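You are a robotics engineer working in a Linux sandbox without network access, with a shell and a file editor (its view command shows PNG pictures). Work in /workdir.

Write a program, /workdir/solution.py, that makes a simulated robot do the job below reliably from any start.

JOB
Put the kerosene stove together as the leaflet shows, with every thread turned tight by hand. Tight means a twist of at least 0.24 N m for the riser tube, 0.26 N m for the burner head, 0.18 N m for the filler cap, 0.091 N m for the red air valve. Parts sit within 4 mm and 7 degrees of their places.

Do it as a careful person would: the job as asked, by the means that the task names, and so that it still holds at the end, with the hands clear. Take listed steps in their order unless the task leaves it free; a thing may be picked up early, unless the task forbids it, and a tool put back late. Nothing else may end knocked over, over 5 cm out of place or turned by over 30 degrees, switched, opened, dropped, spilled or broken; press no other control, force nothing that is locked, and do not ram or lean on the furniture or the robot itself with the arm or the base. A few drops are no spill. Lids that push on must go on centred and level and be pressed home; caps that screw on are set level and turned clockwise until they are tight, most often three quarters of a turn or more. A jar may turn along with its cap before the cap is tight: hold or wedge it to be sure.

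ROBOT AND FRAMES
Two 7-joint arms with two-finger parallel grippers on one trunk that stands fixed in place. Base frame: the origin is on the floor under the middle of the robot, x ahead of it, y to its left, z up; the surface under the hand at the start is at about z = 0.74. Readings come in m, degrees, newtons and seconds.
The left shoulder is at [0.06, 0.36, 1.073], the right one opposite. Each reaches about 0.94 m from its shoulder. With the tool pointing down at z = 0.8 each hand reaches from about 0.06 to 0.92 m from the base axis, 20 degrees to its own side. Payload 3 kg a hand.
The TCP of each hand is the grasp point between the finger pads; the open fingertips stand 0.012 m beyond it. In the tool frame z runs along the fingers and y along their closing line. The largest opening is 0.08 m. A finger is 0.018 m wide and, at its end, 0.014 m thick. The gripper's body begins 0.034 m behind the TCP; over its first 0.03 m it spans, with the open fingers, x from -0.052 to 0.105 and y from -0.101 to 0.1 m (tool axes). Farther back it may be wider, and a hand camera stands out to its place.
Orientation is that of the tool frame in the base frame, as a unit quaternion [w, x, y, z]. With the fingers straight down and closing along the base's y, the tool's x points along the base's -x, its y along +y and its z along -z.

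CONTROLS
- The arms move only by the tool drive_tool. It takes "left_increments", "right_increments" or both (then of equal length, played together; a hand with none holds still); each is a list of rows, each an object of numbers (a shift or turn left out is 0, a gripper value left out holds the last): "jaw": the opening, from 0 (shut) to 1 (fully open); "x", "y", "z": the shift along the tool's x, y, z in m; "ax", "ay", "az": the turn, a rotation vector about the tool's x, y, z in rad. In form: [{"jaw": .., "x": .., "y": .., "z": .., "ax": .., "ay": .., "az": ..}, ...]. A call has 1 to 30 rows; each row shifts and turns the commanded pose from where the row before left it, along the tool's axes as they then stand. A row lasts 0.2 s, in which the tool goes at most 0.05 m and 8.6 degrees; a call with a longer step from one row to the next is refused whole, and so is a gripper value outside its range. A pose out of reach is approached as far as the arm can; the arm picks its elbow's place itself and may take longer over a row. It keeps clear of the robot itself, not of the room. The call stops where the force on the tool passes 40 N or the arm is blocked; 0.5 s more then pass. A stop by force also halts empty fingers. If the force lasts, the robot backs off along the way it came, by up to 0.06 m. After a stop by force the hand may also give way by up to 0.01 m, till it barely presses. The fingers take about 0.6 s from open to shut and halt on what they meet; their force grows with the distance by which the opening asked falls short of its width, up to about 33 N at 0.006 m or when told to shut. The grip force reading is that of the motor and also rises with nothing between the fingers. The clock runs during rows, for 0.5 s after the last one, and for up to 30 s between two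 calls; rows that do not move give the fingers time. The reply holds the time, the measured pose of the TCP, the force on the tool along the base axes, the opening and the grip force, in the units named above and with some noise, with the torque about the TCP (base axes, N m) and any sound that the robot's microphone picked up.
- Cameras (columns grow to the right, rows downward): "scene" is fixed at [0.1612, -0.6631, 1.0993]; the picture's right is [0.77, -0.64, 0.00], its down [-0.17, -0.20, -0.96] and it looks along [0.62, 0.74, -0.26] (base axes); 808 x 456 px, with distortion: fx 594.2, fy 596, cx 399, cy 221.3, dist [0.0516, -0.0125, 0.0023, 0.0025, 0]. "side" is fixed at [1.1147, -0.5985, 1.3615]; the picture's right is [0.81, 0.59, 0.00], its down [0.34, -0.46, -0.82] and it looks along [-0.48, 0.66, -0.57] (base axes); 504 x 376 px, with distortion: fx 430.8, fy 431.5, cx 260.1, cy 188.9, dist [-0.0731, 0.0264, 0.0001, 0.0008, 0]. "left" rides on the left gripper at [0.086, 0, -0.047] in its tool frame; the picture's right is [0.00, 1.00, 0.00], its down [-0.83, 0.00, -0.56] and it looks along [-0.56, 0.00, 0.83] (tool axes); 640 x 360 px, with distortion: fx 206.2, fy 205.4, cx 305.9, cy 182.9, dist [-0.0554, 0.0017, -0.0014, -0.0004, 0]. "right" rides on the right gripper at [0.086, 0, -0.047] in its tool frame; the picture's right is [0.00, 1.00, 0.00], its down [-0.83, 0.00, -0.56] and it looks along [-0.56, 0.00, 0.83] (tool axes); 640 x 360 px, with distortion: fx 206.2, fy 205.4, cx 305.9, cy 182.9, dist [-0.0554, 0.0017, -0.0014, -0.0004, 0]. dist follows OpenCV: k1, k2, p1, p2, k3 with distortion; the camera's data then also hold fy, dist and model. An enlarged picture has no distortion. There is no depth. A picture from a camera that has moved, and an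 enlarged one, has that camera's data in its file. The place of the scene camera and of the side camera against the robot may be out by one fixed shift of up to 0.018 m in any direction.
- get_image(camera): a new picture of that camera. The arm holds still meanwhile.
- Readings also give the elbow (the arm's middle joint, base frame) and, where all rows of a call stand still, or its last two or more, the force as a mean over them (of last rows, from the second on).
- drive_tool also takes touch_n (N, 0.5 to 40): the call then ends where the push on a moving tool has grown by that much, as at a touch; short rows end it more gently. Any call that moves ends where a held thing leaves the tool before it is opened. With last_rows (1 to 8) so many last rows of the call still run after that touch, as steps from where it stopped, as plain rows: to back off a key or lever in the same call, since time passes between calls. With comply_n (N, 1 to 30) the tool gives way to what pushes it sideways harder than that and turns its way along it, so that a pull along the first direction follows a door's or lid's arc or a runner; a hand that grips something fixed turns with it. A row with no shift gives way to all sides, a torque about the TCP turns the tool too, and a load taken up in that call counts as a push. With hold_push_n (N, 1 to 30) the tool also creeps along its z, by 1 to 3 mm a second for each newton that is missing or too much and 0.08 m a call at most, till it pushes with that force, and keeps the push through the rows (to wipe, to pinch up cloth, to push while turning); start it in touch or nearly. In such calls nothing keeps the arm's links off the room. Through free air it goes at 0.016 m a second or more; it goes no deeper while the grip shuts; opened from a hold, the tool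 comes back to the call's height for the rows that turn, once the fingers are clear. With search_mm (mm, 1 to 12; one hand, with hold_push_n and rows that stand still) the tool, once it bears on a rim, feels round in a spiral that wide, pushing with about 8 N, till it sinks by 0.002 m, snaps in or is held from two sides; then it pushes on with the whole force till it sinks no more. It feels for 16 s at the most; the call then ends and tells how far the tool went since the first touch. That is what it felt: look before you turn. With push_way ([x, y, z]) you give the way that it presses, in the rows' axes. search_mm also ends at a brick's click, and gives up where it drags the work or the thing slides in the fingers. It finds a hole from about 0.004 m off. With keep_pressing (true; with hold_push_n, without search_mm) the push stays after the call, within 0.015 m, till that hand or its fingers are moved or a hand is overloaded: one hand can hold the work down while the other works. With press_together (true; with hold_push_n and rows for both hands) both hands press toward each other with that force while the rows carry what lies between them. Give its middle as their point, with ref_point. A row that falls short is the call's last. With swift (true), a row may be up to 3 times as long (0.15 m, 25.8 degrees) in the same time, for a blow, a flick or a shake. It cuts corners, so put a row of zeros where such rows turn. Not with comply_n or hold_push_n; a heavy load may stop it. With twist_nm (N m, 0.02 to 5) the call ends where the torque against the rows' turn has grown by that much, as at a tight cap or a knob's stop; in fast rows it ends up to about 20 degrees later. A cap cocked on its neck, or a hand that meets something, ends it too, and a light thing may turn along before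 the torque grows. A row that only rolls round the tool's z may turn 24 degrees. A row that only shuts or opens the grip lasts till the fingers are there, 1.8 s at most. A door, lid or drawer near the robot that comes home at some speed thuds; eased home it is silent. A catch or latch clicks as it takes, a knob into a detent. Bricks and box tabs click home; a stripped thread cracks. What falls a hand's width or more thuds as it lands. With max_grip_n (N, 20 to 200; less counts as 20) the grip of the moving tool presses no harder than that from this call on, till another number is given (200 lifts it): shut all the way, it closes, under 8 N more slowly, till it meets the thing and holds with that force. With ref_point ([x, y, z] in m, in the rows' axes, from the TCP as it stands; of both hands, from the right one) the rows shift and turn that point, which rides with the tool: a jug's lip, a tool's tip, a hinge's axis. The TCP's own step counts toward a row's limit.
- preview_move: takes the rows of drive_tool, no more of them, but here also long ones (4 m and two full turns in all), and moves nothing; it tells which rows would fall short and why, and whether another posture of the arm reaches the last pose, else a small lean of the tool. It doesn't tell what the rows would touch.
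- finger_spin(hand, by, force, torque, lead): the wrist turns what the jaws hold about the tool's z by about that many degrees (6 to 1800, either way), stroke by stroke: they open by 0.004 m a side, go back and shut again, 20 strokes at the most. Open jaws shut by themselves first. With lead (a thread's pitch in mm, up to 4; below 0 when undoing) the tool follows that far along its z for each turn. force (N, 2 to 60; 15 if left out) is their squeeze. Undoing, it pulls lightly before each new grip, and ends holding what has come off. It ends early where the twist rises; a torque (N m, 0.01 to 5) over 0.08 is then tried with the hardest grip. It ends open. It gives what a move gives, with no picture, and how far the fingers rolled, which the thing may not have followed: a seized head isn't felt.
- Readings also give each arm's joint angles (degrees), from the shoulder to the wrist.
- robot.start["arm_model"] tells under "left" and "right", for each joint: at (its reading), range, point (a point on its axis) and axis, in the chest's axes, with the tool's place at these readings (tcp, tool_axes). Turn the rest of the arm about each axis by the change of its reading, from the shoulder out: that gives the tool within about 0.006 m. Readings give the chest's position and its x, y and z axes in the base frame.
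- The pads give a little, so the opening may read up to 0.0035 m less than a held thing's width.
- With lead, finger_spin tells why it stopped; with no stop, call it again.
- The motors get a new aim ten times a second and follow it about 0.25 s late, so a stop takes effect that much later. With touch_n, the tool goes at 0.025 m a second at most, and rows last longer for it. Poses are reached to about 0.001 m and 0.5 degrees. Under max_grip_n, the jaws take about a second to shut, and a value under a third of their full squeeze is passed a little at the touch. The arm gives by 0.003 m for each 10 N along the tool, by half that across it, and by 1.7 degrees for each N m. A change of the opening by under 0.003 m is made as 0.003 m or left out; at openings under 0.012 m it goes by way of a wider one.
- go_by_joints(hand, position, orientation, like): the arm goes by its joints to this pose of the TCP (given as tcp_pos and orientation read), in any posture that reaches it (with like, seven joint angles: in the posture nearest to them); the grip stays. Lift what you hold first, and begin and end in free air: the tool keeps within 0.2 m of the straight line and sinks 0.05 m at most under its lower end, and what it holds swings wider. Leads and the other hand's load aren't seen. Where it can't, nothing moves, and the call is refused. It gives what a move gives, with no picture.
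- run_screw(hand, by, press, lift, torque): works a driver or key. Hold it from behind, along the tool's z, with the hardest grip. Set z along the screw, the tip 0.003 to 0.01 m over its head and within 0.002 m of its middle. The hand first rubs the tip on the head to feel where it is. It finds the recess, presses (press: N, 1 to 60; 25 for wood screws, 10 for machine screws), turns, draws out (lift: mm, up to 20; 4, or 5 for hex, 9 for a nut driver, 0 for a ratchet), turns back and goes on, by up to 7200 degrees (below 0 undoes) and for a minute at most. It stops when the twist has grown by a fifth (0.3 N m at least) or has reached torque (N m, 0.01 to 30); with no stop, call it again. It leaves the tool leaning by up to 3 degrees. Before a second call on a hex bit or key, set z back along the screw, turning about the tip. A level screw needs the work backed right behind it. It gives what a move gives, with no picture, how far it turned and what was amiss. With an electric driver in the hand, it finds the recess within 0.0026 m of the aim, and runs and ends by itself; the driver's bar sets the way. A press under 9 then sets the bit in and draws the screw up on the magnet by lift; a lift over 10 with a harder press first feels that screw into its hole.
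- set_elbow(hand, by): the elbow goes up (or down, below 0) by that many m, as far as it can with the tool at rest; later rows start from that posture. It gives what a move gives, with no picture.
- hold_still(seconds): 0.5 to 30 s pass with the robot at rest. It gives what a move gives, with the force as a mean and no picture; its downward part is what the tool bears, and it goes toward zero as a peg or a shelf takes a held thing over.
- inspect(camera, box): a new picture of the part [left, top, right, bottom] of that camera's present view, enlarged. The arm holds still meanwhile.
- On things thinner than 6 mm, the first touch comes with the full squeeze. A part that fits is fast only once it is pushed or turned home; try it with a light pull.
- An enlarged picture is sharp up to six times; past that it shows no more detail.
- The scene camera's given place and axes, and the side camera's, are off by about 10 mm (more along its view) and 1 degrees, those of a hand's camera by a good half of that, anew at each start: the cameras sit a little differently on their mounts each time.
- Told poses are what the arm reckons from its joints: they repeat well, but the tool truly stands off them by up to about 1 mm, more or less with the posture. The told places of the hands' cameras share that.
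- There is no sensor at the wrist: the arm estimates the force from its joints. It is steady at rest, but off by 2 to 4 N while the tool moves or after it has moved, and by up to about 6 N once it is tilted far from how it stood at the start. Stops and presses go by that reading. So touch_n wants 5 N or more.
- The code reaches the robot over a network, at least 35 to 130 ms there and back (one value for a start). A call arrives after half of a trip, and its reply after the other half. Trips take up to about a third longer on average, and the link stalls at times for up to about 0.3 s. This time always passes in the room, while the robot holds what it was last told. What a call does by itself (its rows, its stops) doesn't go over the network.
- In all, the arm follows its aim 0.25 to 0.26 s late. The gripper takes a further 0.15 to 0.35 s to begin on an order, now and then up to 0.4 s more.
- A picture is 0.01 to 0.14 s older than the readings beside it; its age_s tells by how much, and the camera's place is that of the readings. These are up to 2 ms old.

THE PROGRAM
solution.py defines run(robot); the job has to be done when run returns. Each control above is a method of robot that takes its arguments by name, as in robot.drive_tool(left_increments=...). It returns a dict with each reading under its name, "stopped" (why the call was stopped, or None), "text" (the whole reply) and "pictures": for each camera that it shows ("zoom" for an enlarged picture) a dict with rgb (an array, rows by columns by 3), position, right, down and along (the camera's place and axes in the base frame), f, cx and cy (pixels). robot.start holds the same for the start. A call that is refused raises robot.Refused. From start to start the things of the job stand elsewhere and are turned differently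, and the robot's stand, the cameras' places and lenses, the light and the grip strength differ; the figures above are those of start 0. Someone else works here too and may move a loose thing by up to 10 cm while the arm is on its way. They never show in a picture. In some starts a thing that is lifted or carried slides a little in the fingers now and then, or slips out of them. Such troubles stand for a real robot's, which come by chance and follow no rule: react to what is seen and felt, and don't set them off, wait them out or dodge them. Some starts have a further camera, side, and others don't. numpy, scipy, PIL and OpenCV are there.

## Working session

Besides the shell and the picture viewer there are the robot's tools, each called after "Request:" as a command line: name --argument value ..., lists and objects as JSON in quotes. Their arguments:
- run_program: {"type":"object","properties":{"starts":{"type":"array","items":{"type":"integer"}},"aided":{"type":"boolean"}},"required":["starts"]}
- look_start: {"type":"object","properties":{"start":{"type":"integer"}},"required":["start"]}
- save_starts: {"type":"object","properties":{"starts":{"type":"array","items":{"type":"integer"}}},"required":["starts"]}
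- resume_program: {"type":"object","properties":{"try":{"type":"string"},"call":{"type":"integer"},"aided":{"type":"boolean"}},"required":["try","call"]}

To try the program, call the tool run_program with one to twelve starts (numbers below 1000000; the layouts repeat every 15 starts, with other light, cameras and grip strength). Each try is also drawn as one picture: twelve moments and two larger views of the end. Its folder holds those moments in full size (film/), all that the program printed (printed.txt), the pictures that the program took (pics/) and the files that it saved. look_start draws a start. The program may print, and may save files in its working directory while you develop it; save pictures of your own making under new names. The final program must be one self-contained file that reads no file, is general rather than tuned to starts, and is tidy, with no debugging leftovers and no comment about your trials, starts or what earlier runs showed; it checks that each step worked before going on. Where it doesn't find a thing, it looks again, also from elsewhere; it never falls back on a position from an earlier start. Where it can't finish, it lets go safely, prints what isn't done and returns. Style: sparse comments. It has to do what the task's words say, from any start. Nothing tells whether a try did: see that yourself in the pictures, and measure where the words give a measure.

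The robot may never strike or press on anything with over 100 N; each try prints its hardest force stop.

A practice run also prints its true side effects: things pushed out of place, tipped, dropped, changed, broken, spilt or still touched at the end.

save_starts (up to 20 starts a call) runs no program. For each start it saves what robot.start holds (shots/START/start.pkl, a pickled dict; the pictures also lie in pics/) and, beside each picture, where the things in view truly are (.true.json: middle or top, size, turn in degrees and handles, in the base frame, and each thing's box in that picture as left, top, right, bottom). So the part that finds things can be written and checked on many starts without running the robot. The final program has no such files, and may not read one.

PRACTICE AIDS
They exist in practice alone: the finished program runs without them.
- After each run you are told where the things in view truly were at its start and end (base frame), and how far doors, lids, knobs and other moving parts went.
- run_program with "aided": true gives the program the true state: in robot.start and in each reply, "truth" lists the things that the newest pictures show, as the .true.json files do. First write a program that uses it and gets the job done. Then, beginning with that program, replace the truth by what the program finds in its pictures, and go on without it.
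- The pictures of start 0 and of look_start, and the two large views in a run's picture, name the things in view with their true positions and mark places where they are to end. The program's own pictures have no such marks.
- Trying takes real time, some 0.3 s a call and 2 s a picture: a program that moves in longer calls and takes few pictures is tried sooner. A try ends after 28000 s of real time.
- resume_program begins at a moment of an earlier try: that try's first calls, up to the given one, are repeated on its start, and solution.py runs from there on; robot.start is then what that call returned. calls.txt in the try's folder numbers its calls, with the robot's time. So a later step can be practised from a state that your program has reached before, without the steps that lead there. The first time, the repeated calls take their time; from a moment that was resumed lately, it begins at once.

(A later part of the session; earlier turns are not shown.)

```bash
cd /workdir && cat src/g_world.py src/h_plan.py
```

```text
# ---------------------------------------------------------------- what is on the table

class Thing:
    """`grips`: the stretches of its axis where the pads may hold it, as (from, to, width) in mm and, for a thing
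    that is not round, the frame of that axis."""

    def __init__(self, name, model, *grips, topples=True):
        self.name, self.model, self.grips = name, model, grips
        self.rests = sorted(model.rests, key=lambda T: -T[2, 2]) if topples else [EYE]
        self.local = None  # its pose in the room or, once it is fitted, on its base
        self.base = None
        self.certainty = 0.0

    @property
    def T(self):
        if self.base is None:
            return self.local
        return None if self.base.T is None else self.base.T @ self.local

    @T.setter
    def T(self, T):
        self.local = T if self.base is None else inv(self.base.T) @ T

    @property
    def fitted(self):
        return self.base is not None

    def attach(self, base):
        T, self.base = self.T, base
        self.T = T

    @property
    def middle(self):
        return apply(self.T, self.model.centre)

    @property
    def upright(self):
        return self.T[2, 2] > np.cos(12 * DEG)


class World:
    def __init__(self):
        self.tank = Thing('tank', TANK, (78.8, 88.8, 28), topples=False)
        self.strainer = Thing('strainer', STRAINER, (14, 23, 21))
        self.filler_cap = Thing('filler cap', FILLER_CAP, (0, 22.5, 32.7))
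        self.valve = Thing('air valve', VALVE, (0, 9, 11.6, EYE), (8.8, 13, 27.7, spin(90 * DEG)))
        self.plunger = Thing('plunger', PLUNGER, (52.2, 61.8, 18.9), (32, 40.1, 24))
        self.riser = Thing('riser tube', RISER, (0.7, 26.2, 25.8))
        self.cup = Thing('spirit cup', SPIRIT_CUP, (0, 12, 50.2))
        self.burner = Thing('burner head', BURNER, (33, 42.5, 47.1), (30, 33, 58.2), (44, 48.5, 31))
        self.inner_cap = Thing('inner flame cap', INNER_CAP, (0, 13.6, 21))
        self.outer_cap = Thing('outer flame cap', OUTER_CAP, (0, 25.4, 39.4))
        self.guard = Thing('wind guard', WIND_GUARD, (0, 33.3, 57.4))
        self.guard.rests = self.guard.rests[:2]  # it looks the same upside down
        self.legs = [Thing(f'leg {k + 1}', LEG, (70, 146, 9.2)) for k in range(3)]
        self.ring = Thing('pan ring', PAN_RING, *((0, 9.6, 18.8, spin(a * DEG) @ pose(EY * 69.1 * MM)) for a in range(30, 390, 60)))
        self.block = Thing('block', BLOCK, topples=False)
        self.leaflet = Thing('leaflet', LEAFLET, topples=False)
        self.things = [self.leaflet, self.block, self.tank, self.strainer, self.filler_cap, self.valve, self.plunger, self.riser,
                       self.cup, self.burner, self.inner_cap, self.outer_cap, self.guard, *self.legs, self.ring]
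        self.top = np.zeros((0, 2))  # outline of the table's top, as far as it has been seen
        self.leaflet_views, self.leaflet_votes = [], 0.0

    def known(self, *skip):
        return [t for t in self.things if t.T is not None and t not in skip]

    def missing(self):
        return [t for t in self.things if t.local is None]

    def solids(self, *skip):
        return [(t.model, t.T) for t in self.known(*skip)]

    def cloud(self, *skip):
        return np.concatenate([np.zeros((0, 3))] + [apply(T, model.cloud) for model, T in self.solids(*skip)])

    def inset(self, points):
        """How far the points are inside the table's edges."""
        planes = ConvexHull(self.top).equations
        return -(np.asarray(points)[..., :2] @ planes[:, :2].T + planes[:, 2]).max(-1)

    def forget(self, thing):
        thing.T = None
        for leg in self.legs if thing is self.block else ():
            if not leg.fitted:
                leg.T = None

    def table_in(self, view):
        """Masks of a whole picture: the bare table, and all within its outline."""
        table = view.likeness('table') > 0.25
        _, labels, stats, _ = cv2.connectedComponentsWithStats(cv2.erode(np.uint8(table), np.ones((3, 3), np.uint8)))
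        sure = np.isin(labels, 1 + np.flatnonzero(stats[1:, cv2.CC_STAT_AREA] > 2500))
        if not sure.any():
            return table, sure
        rim = cv2.convexHull(np.int32(np.argwhere(sure)[:, ::-1]))[:, 0]
        seen = view.on_level(rim, TABLE)[:, :2]
        self.top = np.r_[self.top, seen[norm(seen - view.eye[:2]) < 0.7]]
        return table, cv2.fillConvexPoly(np.zeros(table.shape, np.uint8), rim, 1) > 0

    def find_leaflet(self, view):
        """Adds the picture to the evidence for where the leaflet leans: paper on the board, table at its foot."""
        table, area = self.table_in(view)
        free = ~grown(covered(view, view.blinds), 3)
        paper = (view.likeness('paper') * area - 1.5 * table) * free
        board = np.array([(s * 0.19, y, s * 0.265) for s in (0.02, 0.06, 0.12, 0.2, 0.3, 0.45) for y in np.linspace(-0.2, 0.2, 11)])
        foot = board[:11] * EY - 0.008 * EX
        places, yaws = grid([0.12, 0.4, 0], 0.01) + [1.0, 0, TABLE], np.arange(-33, 34, 3) * DEG
        self.leaflet_views.append(view)
        self.leaflet_votes += np.array([lookup(view, paper, apply(spin(a), board) + places[:, None]).sum(1)
                                        + 2 * lookup(view, table * free, apply(spin(a), foot) + places[:, None]).sum(1) for a in yaws])
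        a, p = np.unravel_index(self.leaflet_votes.argmax(), self.leaflet_votes.shape)
        if self.leaflet_votes[a, p] > 28:
            slack = [0.01, 0.01, 1e-4, 1e-4, 1e-4, 0.04]
            self.leaflet.T = refine(self.leaflet_views, LEAFLET, pose(places[p]) @ spin(yaws[a]), slack, widths=(4, 3, 2, 1.3))[0]
        dbg('leaflet', self.leaflet_votes[a, p], places[p], yaws[a] / DEG, self.leaflet.T is not None and (self.leaflet.T[:3, 3] / MM, heading(self.leaflet.T[:3, 0]) / DEG))  #D

    def blobs(self, view):
        """Patches of a whole picture that are neither table nor a known thing, largest first."""
        table, area = self.table_in(view)
        strange = area & ~table & ~grown(covered(view, self.solids() + view.blinds, 2), 4)
        count, labels = cv2.connectedComponents(cv2.morphologyEx(np.uint8(strange), cv2.MORPH_OPEN, np.ones((3, 3), np.uint8)))
        out = []
        for k in range(1, count):
            points = view.on_level(np.argwhere(labels == k)[:, ::-1], TABLE + 0.01)
            middle = np.median(points, 0)
            size = len(points) * view.pixel_size(middle) ** 2
            if size > 70 * MM ** 2 and norm(middle - view.eye) < 0.62:
                out.append((size, points))
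        return [points for _, points in sorted(out, key=lambda b: -b[0])]

    def recognise(self, view, blob, things):
        """Which of the things the blob is: a list of (certainty, thing, pose), best first."""
        others = self.solids()
        known = covered(view, others + view.blinds, 4) > 0
        near = np.zeros(known.shape, np.uint8)
        for pixel in np.round(view.project(blob[::len(blob) // 3000 + 1])).astype(int):
            cv2.circle(near, tuple(map(int, pixel)), int(5 * MM / view.pixel_size(blob.mean(0))) + 2, 1, -1)
        odd = (1 - view.likeness('table')) * near * ~known
        gains = {p: view.likeness(p) * odd for p in PAINTS}
        total = max(odd.sum(), 1.0)
        rough = [(*match, thing) for thing in things if max(gains[s.paint].sum() for s in thing.model.solids) > 0.15 * total
                 for match in (self.match_colours(view, blob, thing.model, rest, gains, known) for rest in thing.rests)]
        rough.sort(key=lambda r: -r[0])
        out = []
        for gain, guesses, thing in rough[:6]:
            if gain > max(0.45 * rough[0][0], 0):
                reach, tilt = max(4 * MM, 0.07 * thing.model.radius), (0.05 if thing is self.tank else 0.015)
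                T, edges = locate([view], thing.model, guesses, [reach, reach, 0], [reach, reach, 1.5 * MM, tilt, tilt, 0.15], others)
                share, colours = colour_fit(view, thing.model, T, others)
                points, _, area = sample(view, thing.model, T)
                explains = min(lookup(view, odd, points).sum() * area / total, 1.0)
                if edges > 0.25 and colours > 0.4 and share > 0.45:
                    out.append((edges + 0.5 * colours + 0.7 * explains + 0.06 * (T[2, 2] > 0.9), thing, T))
        return sorted(out, key=lambda r: -r[0])

    @staticmethod
    def match_colours(view, blob, model, rest, gains, known):
        """Slides the model over the blob at all turns. Returns the best gain and the poses that come near it."""
        period = 2 * np.pi if abs(rest[2, 2]) < 0.99 else 2 * np.pi / model.folds if model.folds else 0
        rest = shifted(rest, -apply(rest, model.centre) * [1, 1, 0])
        spread = view.on_level(view.project(blob), TABLE + apply(rest, model.centre)[2])
        low, high = np.percentile(spread, [1, 99], axis=0)
        step = max(model.radius / 3.5, norm(high - low) / 25)
        found = []
        for yaw in np.arange(0, period, 12 * DEG) if period else [0.0]:
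            T = pose([*(low + high)[:2] / 2, TABLE]) @ spin(yaw) @ rest
            points, paints, area = sample(view, model, T, 120)
            best, gain = np.zeros(3), 0.0
            for shifts in grid([*((high - low)[:2] / 2 + step), 0], step), grid([step, step, 0], step / 3.01):
                moved = points + (best + shifts)[:, None]
                scores = sum(lookup(view, gains[p], moved[:, paints == p]).sum(1) for p in set(paints))
                scores = area * (scores - 0.35 * (~lookup(view, known, moved, True)).sum(1))
                best, gain = best + shifts[scores.argmax()], scores.max()
            found.append((gain, shifted(T, best)))
        best = max(gain for gain, _ in found)
        finer = np.arange(-5, 6, 2) * DEG if model.radius > 0.06 and period else [0.0]
        return best, [turned(T, EZ * a, apply(T, model.centre)) for gain, T in found if gain >= best - 0.2 * abs(best) for a in finer]

    def learn(self, view, blob):
        """Names the blob if it can. A better match takes a name over from a worse one."""
        loose = [t for t in self.things[1:] if not t.fitted and (t.T is None or t.grips and t not in (self.tank, *self.legs))]
        loose = [t for t in loose if t not in self.legs] + [t for t in loose if t in self.legs and self.block.T is not None][:1]
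        for certainty, thing, T in self.recognise(view, blob, loose)[:1]:
            if certainty > (1.15 if thing.T is None else thing.certainty):
                thing.T, thing.certainty = T, certainty
                if thing is self.block:
                    for leg, slot in zip(self.legs, SLOTS):
                        leg.T = T @ slot if leg.T is None else leg.T
                return thing
        return None


# ---------------------------------------------------------------- choosing grasps and ways

TURNS = np.arange(24) * 15 * DEG
PAD_MIDDLE, PAD_HALF = 3.2 * MM, 7.5 * MM
STAND_OFF = 0.07
FAR = 0.03  # gaps wider than this are all the same
MARGINS = np.array([1.0] * 6 + [4.0] * 5 + [10.0] * 2) * MM  # for the boxes of the hand

Grasp = collections.namedtuple('Grasp', 'cost G width pitch')
Stance = collections.namedtuple('Stance', 'cost T q')
Transfer = collections.namedtuple('Transfer', 'cost arm grasp source goal pick place')


def box_gaps(points, boxes):
    inside = ((points > boxes[..., 0].min(0) - FAR) & (points < boxes[..., 1].max(0) + FAR)).all(1)
    points = points[inside, None]
    return norm(np.maximum(np.maximum(boxes[..., 0] - points, points - boxes[..., 1]), 0)).min(0, initial=FAR)


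def box_heights(T, boxes):
    return T[2, 3] - TABLE + (boxes * T[2, :3, None]).min(2).sum(1)


def hand_gaps(T, boxes, cloud):
    points = apply(inv(T), cloud)
    return np.r_[box_gaps(points, boxes[:6]), box_gaps(points, boxes[6:11]), box_gaps(points, boxes[11:])]


def link_gap(joints, cloud):
    """From the forearm and the wrist to the cloud."""
    cloud = cloud[cloud[:, 2] > joints[3:, 2].min() - 0.075 - FAR]
    gaps = [joints[3:, 2].min() - 0.075 - TABLE]
    for a, b in zip(joints[3:6], joints[4:7]):
        s = np.clip((cloud - a) @ (b - a) / max((b - a) @ (b - a), 1e-9), 0, 1)
        gaps.append(norm(cloud - a - s[:, None] * (b - a)).min(initial=1.0) - 0.075)
    return min(gaps)


def ajar(width):
    return min(width + 12 * MM, FULL_OPENING)


def backing(T):
    """The way in which the open hand comes to a pose and leaves it."""
    return unit(EZ - T[:3, 2])


@functools.lru_cache(None)
def grasps(thing):
    """Ways to hold the thing, best first. G is the tool's pose in the thing's frame."""
    out = []
    for rank, (low, high, width, *frame) in enumerate(thing.grips):
        frames = [frame[0], frame[0] @ spin(np.pi)] if frame else [EYE]
        cloud = apply(inv(frames[0]), thing.model.cloud)
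        boxes = hand_boxes(width * MM + 1.6 * MM)
        line = np.linspace(low, high, int(high - low) * 2) * MM
        pitches = np.arange(-40, 41, 10) if thing.model in (TANK, PAN_RING) else np.arange(-170, 181, 10)
        for pitch, e, h in itertools.product(pitches * DEG, np.array([0, 4, -4, 8, -8]) * MM,
                                             np.arange(high + 8, max(low - 4, high - 32), -1.5) * MM):
            if e and not 25 * DEG < abs(pitch) < 155 * DEG:
                continue
            G = pose([e, 0, h], aimed(0, pitch))
            reach = np.abs((line[:, None] * EZ - G[:3, 3]) @ G[:3, :3]).max(1)
            length = (reach < PAD_HALF).sum() * 0.5
            G = G @ lift(-PAD_MIDDLE)
            if length >= min(4, high - low - 0.5) and (hand_gaps(G, boxes, cloud) > np.r_[[0.5 * MM] * 6, MARGINS[6:]]).all():
                cost = 4 / length + 0.5 * (reach.min() / PAD_HALF) ** 2 + abs(pitch) + 25 * abs(e) + 0.3 * rank * (not frame)
                out += [Grasp(cost + 3 * abs(h - high * MM), F @ G, width * MM, pitch) for F in frames]
    return sorted(out, key=lambda g: g.cost)


class Site:
    """Equivalent poses of a thing, to be taken from or put at, and what stands round them."""

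    def __init__(self, poses, cloud, way=None, sweep=0, costs=0.0):
        self.poses, self.way, self.sweep = np.array(poses), way, sweep
        self.costs = costs + np.zeros(len(poses))
        self.cloud = cloud[norm(cloud - self.poses[0, :3, 3]) < 0.42]
        self.reached = {}

    def off_table(self, grasp):
        boxes = hand_boxes(ajar(grasp.width))
        return np.array([(box_heights(T, boxes) > MARGINS + 0.7 * MM).all() and T[2, 2] < -0.45 for T in self.poses @ grasp.G])

    def crowding(self, T, width):
        """The cost of the things near the hand, on its way in and out."""
        cost, boxes = 0.0, hand_boxes(ajar(width))
        ways = [backing(T)] + ([] if self.way is None else [self.way])
        for back in [0 * EZ] + [way * d for way in ways for d in (0.015, 0.035, STAND_OFF)]:
            spare = hand_gaps(shifted(T, back), boxes, self.cloud) - MARGINS
            if spare.min() < 0:
                return np.inf
            cost = max(cost, 0.35 * np.exp(-spare / np.maximum(2 * MARGINS, 3 * MM))[:11].sum())
        return cost

    def stance(self, arm, grasp):
        """The best of the poses for this arm and grasp, as (number, Stance), or None."""
        tools = self.poses @ grasp.G
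        usable = self.off_table(grasp) & (norm(tools[:, :2, 3] - arm.chain.shoulder[:2]) < 0.93)
        key = arm.side, np.round(grasp.G[:3, :3], 2).tobytes(), np.round(grasp.G[:2, 3] / 0.03).tobytes()
        usable &= self.reached.get(key, True)
        if not usable.any():
            return None
        costs, q = np.full(len(tools), np.inf), np.zeros((len(tools), 7))
        q[usable], ok = arm.chain.solve(tools[usable])
        ok &= arm.chain.follow(np.array([shifted(T, 0.04 * EZ) for T in tools[usable]]), q[usable], 8)[1]
        self.reached.setdefault(key, np.ones(len(tools), bool))[usable] = ok
        usable[usable] = ok
        for k in np.flatnonzero(usable):
            costs[k] = self.costs[k] + 0.5 * arm.chain.strain(q[k]) + self.crowding(tools[k], grasp.width)
            if link_gap(arm.chain.forward(q[k:k + 1])[1][0], self.cloud) < 5 * MM:
                costs[k] = np.inf
        broken = np.where(np.abs(q - np.roll(q, 1, 0)).max(1) > 40 * DEG, np.inf, 0)
        costs = np.max([costs] + [np.roll(costs, k + 1) + np.roll(broken, k) for k in range(self.sweep)], 0)
        k = costs.argmin()
        return (k, Stance(costs[k], tools[k], q[k])) if np.isfinite(costs[k]) else None


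def spun(thing, T):
    """The poses in which a thing looks just as it does in T."""
    if thing.model.folds:
        return [T]
    return [T @ spin(heading(T[2, :2]) * (abs(T[2, 2]) < 0.95) + a) for a in TURNS]


def best_transfer(arms, thing, source, goals, allowed=lambda grasp: True, patience=60):
    """The cheapest way to take the thing from the site `source` to the site that `goals` gives for the grasp."""
    best, tried = None, collections.Counter()
    for grasp in filter(allowed, grasps(thing)):
        if best and (grasp.cost > best.cost - 0.25 or sum(tried.values()) > patience):
            break
        kind = grasp.G[:3, :3].round(2).tobytes(), grasp.G[:2, 3].round(1).tobytes(), grasp.width
        if tried[kind] >= 7 or not source.off_table(grasp).any():
            continue
        goal = goals(grasp)
        if not goal.off_table(grasp).any():
            continue
        tried[kind] += 1
        for arm in arms:
            pick = source.stance(arm, grasp)
            place = pick and goal.stance(arm, grasp)
            if place and (not best or grasp.cost + pick[1].cost + place[1].cost < best.cost):
                best = Transfer(grasp.cost + pick[1].cost + place[1].cost, arm, grasp, source.poses[pick[0]],
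                                goal.poses[place[0]], pick[1], place[1])
    return best


def way_gaps(arm, a, b, cloud, load):
    """The least gap at each point of the way from posture a to b. `load`: a held model and its pose in the tool."""
    count = int(np.abs((b - a) * [1, 1, 1, 1, 0.5, 0.5, 0.25]).max() / (1.2 * DEG)) + 2
    tools, joints, _ = arm.chain.forward(np.linspace(a, b, count))
    boxes, gaps = hand_boxes(arm.opening), []
    for T, points in zip(tools, joints):
        near = cloud[norm(cloud - T[:3, 3]) < 0.35]
        gap = min(hand_gaps(T, boxes, near).min(), box_heights(T, boxes).min(), link_gap(points, cloud))
        if load:
            box, at = np.array([load[0].low, load[0].high]).T[None], T @ load[1]
            gap = min(gap, box_gaps(apply(inv(at), near), box)[0], box_heights(at, box)[0])
        gaps.append(gap)
    return np.array(gaps)


def raised(arm, q, level):
    T = arm.chain.forward(q[None])[0][0]
    inward = unit((arm.chain.shoulder - T[:3, 3]) * [1, 1, 0])
    goals = np.array([shifted(T, EZ * (level - T[2, 3]) + inward * d) for d in (0, 0.02, 0.05, 0.09)])
    found, ok = arm.chain.follow(goals, np.tile(q, (len(goals), 1)))
    return found[ok.argmax()] if ok.any() else q


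def route(arm, q, cloud, load=None, margin=0.018):
    """Postures that lead to q: up, across and down, no higher than need be."""
    levels = arm.chain.forward(np.array([arm.q, q]))[0][:, 2, 3]
    for rise in (0, 0.025, 0.05, 0.08, 0.12, 0.17, 0.23, 0.3):
        a, b = (raised(arm, end, levels.max() + rise) for end in (arm.q, q))
        legs = (way_gaps(arm, end, top, cloud, load) for end, top in ((arm.q, a), (q, b)))
        if way_gaps(arm, a, b, cloud, load).min() > margin and all(g.min() > min(g[0] - 2 * MM, 8 * MM) for g in legs):
            return [a, b, q]
    raise Mishap('there is no free way for the arm')
```

```bash
cd /workdir && cat src/i_cell.py src/j_job.py dev/rec.py tools/build.sh tools/lib.py tools/montage.py
```

```text
# ---------------------------------------------------------------- looking, taking and carrying

LOOKOUTS = [  # hand, place of the tool, yaw and pitch in degrees
    ('left', (0.70, 0.40, 1.09), 0, -10), ('left', (0.68, 0.13, 1.09), 0, -10),
    ('right', (0.68, -0.13, 1.09), 0, -10), ('right', (0.70, -0.40, 1.09), 0, -10),
    ('right', (0.80, -0.28, 1.06), 90, -10), ('right', (0.74, -0.06, 1.07), 180, -20), ('right', (0.58, -0.25, 1.0), 0, -10),
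    ('right', (0.72, -0.55, 1.04), 0, 0), ('right', (0.72, -0.05, 1.06), 60, 0),
    ('left', (0.80, 0.28, 1.06), -90, -10), ('left', (0.74, 0.06, 1.07), 180, -20), ('left', (0.58, 0.25, 1.0), 0, -10),
    ('left', (0.72, 0.58, 1.04), 0, 0), ('left', (0.72, 0.05, 1.06), -60, 0),
]


class Cell:
    """Both arms and the table. One arm works at a time, the other one waits beside the robot."""

    def __init__(self, robot):
        self.robot, self.world = robot, World()
        readings = dict(robot.start)
        self.arms = {side: Arm(robot, readings, side) for side in ('left', 'right')}
        self.out = set(self.arms.values())
        self.arm = self.arms['left']
        self.held, self.grip = None, None  # the thing in the working hand, and its pose in the tool's frame

    def use(self, arm):
        for other in self.out - {arm}:
            self.arm = other
            self.park()
        self.arm = arm
        self.out.add(arm)

    def park(self):
        goal = pose([0.36, 0.55 * np.sign(self.arm.chain.shoulder[1]), 1.08], aimed(0))
        self.travel(self.arm.chain.solve([goal])[0][0])
        self.out.discard(self.arm)

    def travel(self, q):
        arm = self.arm
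        for stop in route(arm, q, self.world.cloud(self.held), self.held and (self.held.model, self.grip)):
            start = arm.q
            count = int(np.ceil(np.abs((stop - start) * [1, 1, 1, 1, 1, 1, 0.25]).max() / (40 * DEG) - 0.005))
            postures = np.linspace(start, stop, count + 1)[1:]
            for posture, T in zip(postures, arm.chain.forward(postures)[0]):
                self.check(arm.go(T, posture))

    def reach(self, goal, near):
        """Travels to the pose, in a posture like `near`."""
        q, ok = self.arm.chain.follow(goal[None], near[None])
        if not ok[0]:
            raise Mishap('a pose is out of reach')
        self.travel(q[0])

    def check(self, stopped):
        if self.held and self.arm.opening < self.width - 4 * MM:
            lost, self.held = self.held, None
            lost.T = None
            raise Mishap(f'the {lost.name} slipped out of the fingers')
        if stopped:
            raise Mishap(f'the arm was stopped: {stopped}')

    def move(self, goal, length=0.03, **options):
        self.check(self.arm.move(goal, length, **options))

    def picture(self, points=None, margin=0.0):
        self.arm.rest()
        view = self.arm.picture(points, margin)
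        if self.held:
            self.held.T = view.tool @ self.grip
        return view

    def portrait(self, thing, margin=6 * MM):
        return self.picture(apply(thing.T, thing.model.corners), margin)

    def glance(self):
        """Takes a whole picture, forgets what is no longer where it was and names what is new."""
        world, view = self.world, self.picture()
        if world.leaflet.T is None or len(world.leaflet_views) < 4:
            world.find_leaflet(view)
        table = 1 - grown(view.likeness('table') < 0.3, 1)
        for thing in world.known(self.held, world.leaflet, *world.legs):
            if not thing.fitted and norm(thing.middle - view.eye) < 0.42:
                points = sample(view, thing.model, thing.T, 100)[0]
                seen = view.inside(view.project(points)) & ~hidden(points, view.eye, world.solids(thing) + view.blinds)
                if seen.sum() > max(0.5 * len(seen), 10) and lookup(view, table, points[seen]).mean() > (0.75 if thing.model.radius < 0.05 else 0.25):
                    dbg('gone', thing.name)  #D
                    world.forget(thing)
        tried = []
        while world.missing() and len(tried) < 25:
            blob = next((b for b in world.blobs(view) if all(norm(b.mean(0) - p) > 6 * MM for p in tried)), None)
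            if blob is None:
                break
            tried.append(blob.mean(0))
            thing = world.learn(self.picture(blob, 0.015 + 0.15 * norm(np.ptp(blob, axis=0))), blob)
            dbg('blob', blob.mean(0)[:2] / MM, len(blob), thing and (thing.name, round(thing.certainty, 2), thing.middle / MM, round(np.arccos(thing.T[2, 2]) / DEG)))  #D
        return view

    def survey(self, wanted, at_least=0):
        """Looks at the table from one place after another until the wanted things are found."""
        lookouts = sorted(LOOKOUTS, key=lambda l: l[0] != self.arm.side) if not at_least else LOOKOUTS
        for k, (side, place, yaw, pitch) in enumerate(lookouts):
            if k >= at_least and all(t.T is not None for t in wanted):
                return
            arm = self.arms[side]
            q, ok = arm.chain.solve([pose(place, aimed(yaw * DEG, pitch * DEG))])
            if ok[0] and (arm is self.arm or not self.held):
                self.use(arm)
                if not self.held and arm.opening < 0.07:
                    arm.jaw(FULL_OPENING)
                self.travel(q[0])
                self.glance()
        for thing in wanted:
            if thing.T is None:
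                raise Mishap(f'the {thing.name} is not to be seen')

    def measure(self, thing, view):
        """Fits a thing that stands on the table to a close picture. False if it is not there."""
        others, model = self.world.solids(thing), thing.model
        tilt = 0.02 if thing in (self.world.tank, *self.world.legs) else 0.004 if thing.upright else 0.015
        guesses = [turned(thing.T, EZ * a * DEG, thing.middle) for a in ((0, -3, 3) if model.folds or not thing.upright else (0,))]
        T, edges = locate([view], model, guesses, [7 * MM, 7 * MM, 0], [6 * MM, 6 * MM, 1 * MM, tilt, tilt, 0.1], others)
        colours = colour_fit(view, model, T, others)[1]
        dbg('measure', thing.name, round(edges, 2), round(colours, 2), (apply(T, model.centre) - thing.middle) / MM, T[:3, 3] / MM, view=(view, [(model, T)], others))  #D
        if edges < 0.22 or colours < 0.4:
            return False
        thing.T = T
        return True

    def take(self, thing, transfer):
        """Looks at the thing from close by, grips it and lifts it."""
        arm, grasp, world = transfer.arm, transfer.grasp, self.world
        self.use(arm)
        G = inv(thing.T) @ transfer.pick.T
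        self.reach(shifted(transfer.pick.T, backing(transfer.pick.T) * STAND_OFF), transfer.pick.q)
        arm.jaw(ajar(grasp.width))
        before = {t: t.middle for t in world.known()}
        self.glance()
        if thing.T is None or any(t.T is not None and norm(t.middle - p) > 0.012 for t, p in before.items()):
            raise Mishap('something on the table has moved')
        if not self.measure(thing, self.portrait(thing, 10 * MM)):
            world.forget(thing)
            raise Mishap(f'the {thing.name} is not where it was')
        goal = thing.T @ G
        goal = shifted(goal, EZ * max((MARGINS - box_heights(goal, hand_boxes(arm.opening))).max(), 0))
        self.move(shifted(goal, backing(goal) * 0.028), 0.02)
        arm.settle(shifted(goal, backing(goal) * 0.028), 0.6 * MM)
        arm.move(goal, 4 * MM, touch_n=7)
        dbg('at grasp', (arm.T - goal)[:3, 3] / MM, arm.read('ft_force'))  #D
        if norm((arm.T - goal)[:3, 3]) > 3 * MM:
            arm.move(shifted(goal, backing(goal) * STAND_OFF))
            raise Mishap(f'the fingers met something beside the {thing.name}')
        arm.settle(goal, 0.5 * MM)
        arm.jaw(0)
        dbg('gripped', round(arm.opening / MM, 1), round(grasp.width / MM, 1), arm.read('grip_force'), arm.read('ft_force'))  #D
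        if not -4 * MM < arm.opening - grasp.width < 2.5 * MM:
            self.let_go(grasp.width)
            world.forget(thing)
            raise Mishap(f'the grip on the {thing.name} failed')
        self.held, self.width = thing, arm.opening
        self.grip = inv(arm.T) @ thing.T
        self.grip = shifted(self.grip, -EY * (self.grip @ G @ lift(PAD_MIDDLE))[1, 3])

    def let_go(self, width, way=None):
        arm = self.arm
        if self.held:
            self.held.T, self.held = arm.T @ self.grip, None
        arm.drive([{'jaw': float(min(w, FULL_OPENING) / FULL_OPENING)} for w in (width + 4 * MM, ajar(width))])
        arm.move(shifted(arm.T, (backing(arm.T) if way is None else way) * STAND_OFF), 0.015)

    def measure_grip(self):
        """Fits the held thing to a picture: it may have shifted in the fingers."""
        thing, model = self.held, self.held.model
        thing.T = self.arm.T @ self.grip
        view = self.portrait(thing, 5 * MM)
        others, axes = self.world.solids(thing), view.tool[:3, :3]
        slack = [2 * MM, 0.5 * MM, 1 * MM, 0.01, 0.015, 0.01]
        T, edges = locate([view], model, [thing.T], [2 * MM, 0, 2 * MM], slack, others, axes)
        grip = inv(view.tool) @ T
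        dbg('in hand', thing.name, round(edges, 2), (grip - self.grip)[:3, 3] / MM, rotvec(grip[:3, :3] @ self.grip[:3, :3].T) / DEG, view=(view, [(model, T)], others))  #D
        thing.T, self.grip = T, grip

    def spots(self, thing, arms, count=5):
        """Free places on the table, near the thing, that the arms reach."""
        world, radius = self.world, norm(thing.model.corners[:, :2]).max()
        points = grid([0.25, 0.6, 0], 0.015) + [0.7, 0, TABLE]
        room = cKDTree(world.cloud(thing)[:, :2]).query(points[:, :2])[0] - radius
        tall = world.cloud(thing)
        high = cKDTree(tall[tall[:, 2] > TABLE + 0.05, :2]).query(points[:, :2])[0]
        inset = world.inset(points) - radius
        far = np.array([norm(points[:, :2] - a.chain.shoulder[:2]) for a in arms])
        cost = (3 * np.maximum(0.06 - room, 0) + 1.5 * np.maximum(0.13 - high, 0) + 3 * np.maximum(0.06 - inset, 0)
                + 3 * np.maximum(far - 0.73, 0).sum(0) + 0.15 * norm(points - thing.middle))
        cost[(room < 0.02) | (inset < 0.02)] = np.inf
        out = []
        while len(out) < count and np.isfinite(cost.min()):
            out.append(points[cost.argmin()])
            cost[norm(points - out[-1]) < 0.05] = np.inf
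        return out

    def set_down(self, goal, near, width):
        """Carries the held thing to a pose on the table and leaves it there."""
        arm, thing = self.arm, self.held
        self.reach(shifted(goal @ inv(self.grip), EZ * 0.04), near)
        self.measure_grip()
        goal = goal @ inv(self.grip)
        lowest = min(apply(goal @ self.grip, thing.model.cloud)[:, 2].min() - TABLE, box_heights(goal, hand_boxes(ajar(width))).min())
        self.move(shifted(goal, EZ * (5 * MM - lowest)), 0.015)
        arm.move(shifted(goal, EZ * (-1.5 * MM - lowest)), 1.5 * MM, touch_n=5)
        dbg('set down', (arm.T - goal)[2, 3] / MM + lowest / MM, arm.read('ft_force'))  #D
        self.let_go(width)
        rest = max(thing.rests, key=lambda T: T[2, 2] * goal[2, :3] @ self.grip[:3, 2] + np.sqrt(1 - T[2, 2] ** 2) * norm(thing.T[:2, 2]))
        T = turned(thing.T, swing(thing.T[:3, :3] @ rest[2, :3], EZ), thing.T[:3, 3])
        thing.T = pose([*T[:2, 3], TABLE + rest[2, 3]], T[:3, :3])
        if not self.measure(thing, self.portrait(thing, 10 * MM)):
            self.world.forget(thing)
            self.glance()


# ---------------------------------------------------------------- the job

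# seat: the part's pose on its host; depth: how far it goes in from where it first meets something
Step = collections.namedtuple('Step', 'part host seat depth torque', defaults=[0.0])


def leaflet_steps(w):
    return [
        Step(w.strainer, w.tank, NECK @ lift(-14 * MM), 14 * MM),
        Step(w.filler_cap, w.tank, NECK @ lift(-11 * MM), 20 * MM, 0.18),
        Step(w.valve, w.filler_cap, lift(24 * MM), 8 * MM, 0.091),
        Step(w.plunger, w.tank, PUMP @ lift(-32 * MM), 32 * MM),
        Step(w.riser, w.tank, BOSS, 11 * MM, 0.24),
        Step(w.cup, w.riser, lift(26.2 * MM), 15 * MM),
        Step(w.burner, w.riser, lift(29.1 * MM), 12 * MM, 0.26),
        Step(w.inner_cap, w.burner, lift(50 * MM), 10 * MM),
        Step(w.outer_cap, w.burner, lift(44 * MM), 21 * MM),
        Step(w.guard, w.burner, lift(33 * MM), 38 * MM),
        *(Step(leg, w.tank, socket @ lift(-28 * MM), 28 * MM) for leg, socket in zip(w.legs, SOCKETS)),
        Step(w.ring, w.tank, lift(200.6 * MM), 9 * MM),
    ]


class Job(Cell):
    def seat_site(self, step):
        seat = step.host.T @ step.seat
        turns = TURNS[::8] if step.part is self.world.ring else TURNS
        return Site([seat @ spin(a) for a in turns], self.world.cloud(step.part), seat[:3, 2], 6 if step.torque else 0)

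    def direct(self, step, T, arms):
        """The best way from the pose T straight to the seat."""
        part, seat = step.part, self.seat_site(step)
        source = Site(spun(part, T), self.world.cloud(part), EZ)
        allowed = (lambda g: g.pitch == 0 and g.width < 0.02 + (part is not self.world.valve)) if step.torque else (lambda g: True)
        return best_transfer(arms, part, source, lambda grasp: seat, allowed)

    def relay(self, step):
        """A way to a place on the table from where the part can go on to its seat."""
        part, cloud = step.part, self.world.cloud(step.part)
        source = Site(spun(part, part.T), cloud, EZ)
        seat = step.host.T @ step.seat
        near = lambda p: sorted(self.arms.values(), key=lambda a: norm(p - a.chain.shoulder))
        for first, second in itertools.product(near(part.middle), near(seat[:3, 3])):
            for spot in self.spots(part, [first, second], 3):
                if not self.direct(step, pose(spot), [second]):
                    continue

                def goals(grasp):
                    tilts = [0] if part.upright else [0, 10, -10, 20, -20]
                    poses = [pose(R=rot(grasp.G[:3, 1] * t * DEG)) for t in tilts]
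                    poses = [shifted(T, -EZ * apply(T, part.model.cloud)[:, 2].min()) for T in poses]
                    return Site([pose(spot) @ spin(a) @ T for T in poses for a in TURNS], cloud, EZ,
                                costs=np.repeat(np.abs(tilts), len(TURNS)) / 15)
                transfer = best_transfer([first], part, source, goals)
                if transfer:
                    return transfer
        raise Mishap(f'the {part.name} cannot be reached')

    def pick_up(self, part, transfer):
        """Returns the part's goal as it now lies in the hand."""
        turn = inv(transfer.source) @ part.T
        dbg('plan', part.name, transfer.arm.side, round(transfer.cost, 2), 'pitch', round(transfer.grasp.pitch / DEG), transfer.grasp.G[:3, 3] / MM, 'goal', transfer.goal[:3, 3] / MM, round(np.arccos(transfer.goal[2, 2]) / DEG))  #D
        self.take(part, transfer)
        self.move(shifted(self.arm.T, EZ * 0.04), 0.01)
        return transfer.goal @ turn

    def aim(self, step):
        """Measures the held part and its host. Returns the tool's pose with the part on its seat."""
        world, part, host = self.world, step.part, step.host
        self.measure_grip()
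        seat = host.T @ step.seat
        close = self.picture(apply(seat, [EZ * step.depth, EZ * 0]), max(norm(part.model.corners[:, :2]).max(), 0.016) + 4 * MM)
        views = [close, self.glance()]
        for thing in dict.fromkeys([world.tank, host]):
            others = world.solids(thing)
            if thing is world.tank:
                T, edges = locate(views, thing.model, [thing.T], [4 * MM, 4 * MM, 0], [4 * MM, 4 * MM, 1 * MM, 0.004, 0.004, 0.03], others)
            else:
                T, edges = refine([close], thing.model, thing.T, [0.6 * MM, 0.6 * MM, 0.6 * MM, 0.01, 0.01, 0.01], others)
            dbg('host', thing.name, round(edges, 2), (T - thing.T)[:3, 3] / MM, rotvec(T[:3, :3] @ thing.T[:3, :3].T) / DEG, T[:3, 3] / MM, view=(close, [(thing.model, T)], others))  #D
            thing.T = T
        seat = host.T @ step.seat
        R = rot(swing(part.T[:3, 2], seat[:3, 2])) @ part.T[:3, :3]
        if part is world.ring:
            R = R @ rot(EZ * wrap(heading(R.T @ seat[:3, 0]), 2 * np.pi / 3))
        return pose(seat[:3, 3], R) @ inv(self.grip)

    def insert(self, step, goal):
        arm, axis, tip = self.arm, (goal @ self.grip)[:3, 2], self.grip[:3, 3]
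        left = lambda: (apply(arm.T, tip) - apply(goal, tip)) @ axis
        above = shifted(goal, axis * (step.depth + 3 * MM))
        self.move(above, 0.01, about=tip)
        arm.settle(above, 0.25 * MM, tip)
        dbg('above', (apply(arm.T, tip) - apply(above, tip)) / MM, arm.read('ft_force'))  #D
        for k in range(3):
            stopped = arm.move(shifted(goal, -axis * 4 * MM), 2 * MM, touch_n=7)
            arm.drive(pause(3))
            dbg('inserted', round(left() / MM, 1), (apply(arm.T, tip) - apply(goal, tip)) / MM, arm.read('ft_force'), stopped, arm.readings['text'][:0])  #D
            if left() < 2 * MM or step.torque and left() < step.depth - 2 * MM:
                break
            arm.drive(pause(2), hold_push_n=12, search_mm=3, push_way=(axis @ arm.T[:3, :3]).tolist())
            dbg('searched', round(left() / MM, 1), (apply(arm.T, tip) - apply(goal, tip)) / MM, arm.read('ft_force'), arm.readings['text'].split('clock')[0])  #D
            if left() < 2 * MM or step.torque:
                break

    def screw(self, step, goal):
        arm = self.arm
        centre = (goal @ self.grip)[:3, 3]
        start = arm.T
        total = 0
        for stroke in range(12):
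            for k in range(3):
                a = arm.T
                stopped = arm.drive(steps(a, turned(a, -EZ * 30 * DEG, centre), 0.01, 4 * DEG), hold_push_n=5, twist_nm=step.torque * 1.5)
                tq = arm.read('wrist_torque')
                total += rotvec(a[:3, :3] @ arm.T[:3, :3].T)[2] / DEG
                dbg('turn', round(total), round((arm.T - goal)[2, 3] / MM, 1), arm.read('ft_force'), tq, stopped, arm.readings['text'].split('clock')[0])  #D
                if stopped:
                    arm.drive(pause(3))
                    dbg('  rest', arm.read('ft_force'), arm.read('wrist_torque'))  #D
                    return
            arm.jaw(0.036 if step.part is self.world.valve else ajar(self.width))
            back = pose([*start[:2, 3], arm.T[2, 3]], start[:3, :3])
            if step.part is self.world.valve:
                back = turned(arm.T, EZ * 179 * DEG, centre)
                start = back
            arm.move(back)
            arm.settle(back)
            arm.jaw(0)
            dbg('regrip', arm.opening / MM, arm.read('ft_force'), arm.read('wrist_torque'))  #D

    def fit(self, step):
        part, world = step.part, self.world
        for _ in range(3):
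            self.survey([part, world.tank])
            transfer = self.direct(step, part.T, self.arms.values())
            if transfer:
                break
            transfer = self.relay(step)
            self.set_down(self.pick_up(part, transfer), transfer.place.q, transfer.grasp.width)
        goal = self.pick_up(part, transfer)
        self.reach(goal @ lift(step.depth + 0.03) @ inv(self.grip), transfer.place.q)
        goal = self.aim(step)
        self.insert(step, goal)
        if step.torque:
            self.screw(step, goal)
        axis = (goal @ self.grip)[:3, 2]
        self.let_go(transfer.grasp.width, axis)
        part.attach(world.tank)
        view = self.portrait(part)
        others = world.solids(part)
        seat = step.host.T @ step.seat
        guesses = [seat @ spin(a) for a in TURNS[:12]] if part is world.valve else [part.T]
        T, edges = locate([view], part.model, guesses, [0, 0, 8 * MM], [0.5 * MM, 0.5 * MM, 5 * MM, 0.02, 0.02, 0.1], others, seat[:3, :3])
        dbg('fitted', part.name, round(edges, 2), (inv(seat) @ T)[:3, 3] / MM, round(angle_between(seat[:3, 2], T[:3, 2]) / DEG, 1), view=(view, [(part.model, T)], others))  #D
        part.T = T


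def run(robot):
    job = Job(robot)
    for arm in job.arms.values():
        arm.calibrate()
    job.survey(job.world.things, 4)
    for step in leaflet_steps(job.world):
        for attempt in range(3):
            try:
                job.fit(step)
                break
            except Mishap as mishap:
                print(f'{step.part.name}: {mishap}')
                dbg('MISHAP', mishap)  #D
                if job.held:
                    return
    job.park()


# dev: log and overlays
import pickle, time, os, re
np.set_printoptions(precision=2,suppress=True,linewidth=200,legacy='1.25')
CALLS=[0]; CLOCK=[0]; T0=time.time(); NV=[0]
_call=Arm.call
def _count(self,control,**k):
    r=_call(self,control,**k); CALLS[0]+=1; CLOCK[0]=r.get('clock',CLOCK[0]); return r
Arm.call=_count
def dbg(*a,view=None):
    tag=''
    if view:
        v,things,others=view; NV[0]+=1; tag=f'[v{NV[0]}]'; os.makedirs('v',exist_ok=True)
        im=(255*(v.rgb[:,:,::-1]/255.)**0.75).astype('uint8')
        for m,T in things:
            for u,w in outline(v,m,T,others,7)[1]: cv2.circle(im,(int(round(u*4)),int(round(w*4))),4,(255,0,255),-1,cv2.LINE_AA,2)
        cv2.imwrite(f'v/{NV[0]}.jpg',im)
        with open(f'v/{NV[0]}.pkl','wb') as f: pickle.dump(dict(rgb=v.rgb,T=v.T,tool=v.tool,f=v.f,c=v.c,dist=v.dist,tone=v.table_tone,things=[T for m,T in things],others=[(MODELNAME(m),T) for m,T in others],name=MODELNAME(things[0][0]),opening=OPEN[0]),f)
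    with open('log.txt','a') as f: print(re.sub(r' +',' ',' '.join(map(str,(f'#{CALLS[0]} {CLOCK[0]:.0f}s/{time.time()-T0:.0f}',*a,tag)))).replace('[ ','[').replace('array',''),file=f)
MODELNAME=lambda m: next((k for k,v in globals().items() if v is m),None)
OPEN=[0]
_view=Arm.view
def _rec(self,p): OPEN[0]=self.opening; return _view(self,p)
Arm.view=_rec
#!/bin/bash
# build.sh [dev files...]
cd /workdir; cat src/*.py "$@" > solution.py; python3 -m py_compile solution.py && rm -rf __pycache__ && wc -l solution.py
import pickle,sys,os,glob,json
sys.path.insert(0,'/workdir/tools')
from montage import mont
def load_src(g,upto='z'):
    for f in sorted(glob.glob('/workdir/src/*.py')):
        if os.path.basename(f)[0]<=upto: exec(compile(open(f).read(),f,'exec'),g)
load_src(globals(),os.environ.get('UPTO','y'))
np.set_printoptions(precision=2,suppress=True,linewidth=170)
def shots(run):
    S=pickle.load(open(f'{run}/shots.pkl','rb'))
    for s in S:
        if s['rgb'].ndim<3: s['rgb']=cv2.imdecode(s['rgb'],1)
    return S
def overlay(view,things,others=(),k=1,crop=None,gamma=0.75,spacing=4):
    im=(255*(view.rgb[:,:,::-1]/255.)**gamma).astype('uint8')
    im=cv2.resize(im,None,fx=k,fy=k,interpolation=cv2.INTER_CUBIC); allp=[]
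    for i,(m,T) in enumerate(things):
        _,px,_=outline(view,m,T,[t for j,t in enumerate(things) if j!=i]+list(others),spacing); allp.append(px)
        for u,v in (px+0.5)*k-0.5: cv2.circle(im,(int(round(u*4)),int(round(v*4))),4,[(255,0,255),(0,255,0),(0,255,255)][i%3],-1,cv2.LINE_AA,2)
    if crop:
        px=allp[0]
        if len(px)==0: return cv2.resize(im,(crop,crop))
        c=((px.min(0)+px.max(0))/2+0.5)*k; w=int(np.ptp(px,axis=0).max()*k*1.15)+8
        im=cv2.resize(cv2.getRectSubPix(im,(w,w),(float(c[0]),float(c[1]))),(crop,crop),interpolation=cv2.INTER_AREA)
    return im
def cropped(view,things,size=380,others=(),gamma=0.75):
    _,px,_=outline(view,*things[0])
    k=1 if len(px)==0 else float(np.clip(size/(np.ptp(px,axis=0).max()*1.15+4),0.5,6))
    return overlay(view,things,others,k,size,gamma,spacing=max(1.5,9/k))
def param_fit(items,p,sig,widths=(4,3,2,1.3,1,1),say=True):
    """items(p) -> list of (view, camT, model, T, others); p dict of params; sig dict of prior sigmas"""
    keys=list(sig); p0=dict(p); p=dict(p)
    def geom(p,fix=None):
        out=[]
        for n,(view,camT,model,T,others) in enumerate(items(p)):
            view.T=camT
            step=fix[n][0] if fix else 4*view.pixel_size(apply(T,model.solids[0].centre))
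            P,tg,ow,keep=model.edges(apply(inv(T),view.eye),step)
            P=apply(T,P); px=view.project(P)
            if fix:
                out.append(px[fix[n][1]] if len(px)==len(fix[n][1]) else None); continue
            keep=keep&view.inside(px)
            keep[keep]=~hidden(P[keep]+0.15e-3*ow[keep]@T[:3,:3].T,view.eye,[(model,T),*others])
            al=unit(view.project(P[keep]+1e-4*tg[keep]@T[:3,:3].T)-px[keep])
            out.append((step,keep,px[keep],al[:,::-1]*[1,-1],view))
        return out
    for w in widths:
        G=geom(p); cr=[g[4].crossings(g[2],g[3],3*w+1) if len(g[2]) else (np.zeros((0,3)),)*2 for g in G]
        off=np.concatenate([c[0] for c in cr]); st=np.concatenate([c[1] for c in cr]); J=[]
        for k in keys:
            e=sig[k]*1e-4; q=dict(p); q[k]+=e
            J.append(np.concatenate([((a-g[2])*g[3]).sum(1)/e if a is not None else np.zeros(len(g[2])) for a,g in zip(geom(q,G),G)]))
        J=np.array(J).T; K=np.diag([1/sig[k]**2 for k in keys]); dr=np.array([p[k]-p0[k] for k in keys]); x=np.zeros(len(keys))
        for _ in range(6):
            L=st*np.exp(-.5*((off-(J@x)[:,None])/w)**2); L/=L.sum(1,keepdims=True)+.25
            H=.3/w**2*(J.T*L.sum(1))@J+K; x=np.linalg.solve(H,.3/w**2*J.T@(L*off).sum(1)-K@dr)
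        for k,d in zip(keys,x): p[k]+=d
    sd=np.sqrt(np.diag(np.linalg.inv(H)))
    qs=[(c[1]*np.exp(-.5*(c[0]/1.2)**2)).max(1).mean() if len(c[0]) else 0 for c in cr]
    if say: print(', '.join(f'{k}={p[k]:.2f}'+(f'({s:.1f})' if s>0.15 else '') for k,s in zip(keys,sd))); print('q',np.array(qs))
    geom(p)
    return p
def shots2(run):
    run=run if '/' in str(run) else glob.glob(f'/workdir/runs/{int(run):03d}_*')[0]
    S=[]
    with open(f'{run}/shots.pk','rb') as f:
        while True:
            try: S.append(pickle.load(f))
            except EOFError: break
    for s in S: s['rgb']=cv2.imdecode(s['rgb'],1)
    return S
dbg=lambda *a,**k: print(*a)
import sys,cv2,numpy as np
def mont(paths,cols,scale=1.0,out='view/m.png',labels=None):
    ims=[cv2.imread(p) if isinstance(p,str) else p for p in paths]
    ims=[cv2.resize(i,None,fx=scale,fy=scale,interpolation=cv2.INTER_AREA if scale<1 else cv2.INTER_CUBIC) for i in ims]
    h=max(i.shape[0] for i in ims);w=max(i.shape[1] for i in ims)
    rows=(len(ims)+cols-1)//cols
    M=np.zeros((rows*h,cols*w,3),np.uint8)
    for k,i in enumerate(ims):
        r,c=divmod(k,cols);M[r*h:r*h+i.shape[0],c*w:c*w+i.shape[1]]=i
        t=labels[k] if labels else (paths[k][-28:] if isinstance(paths[k],str) else str(k))
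        cv2.putText(M,t,(c*w+3,r*h+14),0,0.45,(0,255,255),1)
    cv2.imwrite(out,M)
if __name__=='__main__':
    mont(sys.argv[4:],int(sys.argv[2]),float(sys.argv[3]),sys.argv[1])
```

```bash
cd /workdir && tools/build.sh dev/rec.py
```

```text
1606 solution.py
```

Request:
run_program --starts '[16]' --aided true

```text
start 16: the simulator could not run this start; take another
```

Request:
run_program --starts '[31]' --aided true

```text
start 31: the simulator could not run this start; take another
```

```bash
cd /workdir && ls -lat runs | head; ls -la runs/011* runs/012* 2>/dev/null | head -40; df -h /workdir /tmp; free -m; uptime
```

```text
total 88
drwxr-xr-x  5 agent agent 4096 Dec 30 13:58 012_start31
drwxr-xr-x 22 agent agent 4096 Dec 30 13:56 .
drwxr-xr-x  5 agent agent 4096 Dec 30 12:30 011_start16
drwxr-xr-x 10 agent agent 4096 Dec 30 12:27 ..
drwxr-xr-x  4 agent agent 4096 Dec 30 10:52 010_start16
drwxr-xr-x  4 agent agent 4096 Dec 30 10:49 009_start16
drwxr-xr-x  4 agent agent 4096 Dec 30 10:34 008_start29
drwxr-xr-x  4 agent agent 4096 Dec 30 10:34 008_start18
drwxr-xr-x  4 agent agent 4096 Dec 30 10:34 008_start20
runs/011_start16:
total 120
drwxr-xr-x  5 agent agent  4096 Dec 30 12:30 .
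drwxr-xr-x 22 agent agent  4096 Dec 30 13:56 ..
drwxr-xr-x  2 agent agent 12288 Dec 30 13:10 .link
-rw-r--r--  1 agent agent  5176 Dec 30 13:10 log.txt
drwxr-xr-x  2 agent agent  4096 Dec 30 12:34 pics
-rw-r--r--  1 agent agent  1140 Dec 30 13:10 printed.txt
-rw-r--r--  1 agent agent 80770 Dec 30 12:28 solution.py
drwxr-xr-x  2 agent agent  4096 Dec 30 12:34 v

runs/012_start31:
total 128
drwxr-xr-x  5 agent agent  4096 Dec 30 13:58 .
drwxr-xr-x 22 agent agent  4096 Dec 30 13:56 ..
drwxr-xr-x  2 agent agent 20480 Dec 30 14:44 .link
-rw-r--r--  1 agent agent  7572 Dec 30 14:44 log.txt
drwxr-xr-x  2 agent agent  4096 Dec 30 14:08 pics
-rw-r--r--  1 agent agent  1005 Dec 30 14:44 printed.txt
-rw-r--r--  1 agent agent 80770 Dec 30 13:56 solution.py
drwxr-xr-x  2 agent agent  4096 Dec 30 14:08 v
Filesystem      Size  Used Avail Use% Mounted on
/dev/vda        252G  1.9G   80G   3% /
/dev/vda        252G  1.9G   80G   3% /
               total        used        free      shared  buff/cache   available
Mem:            3984         276        3806          13          52        3708
Swap:              0           0           0
 15:16:10 up  5:32,  0 users,  load average: 0.03, 0.01, 0.09
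```

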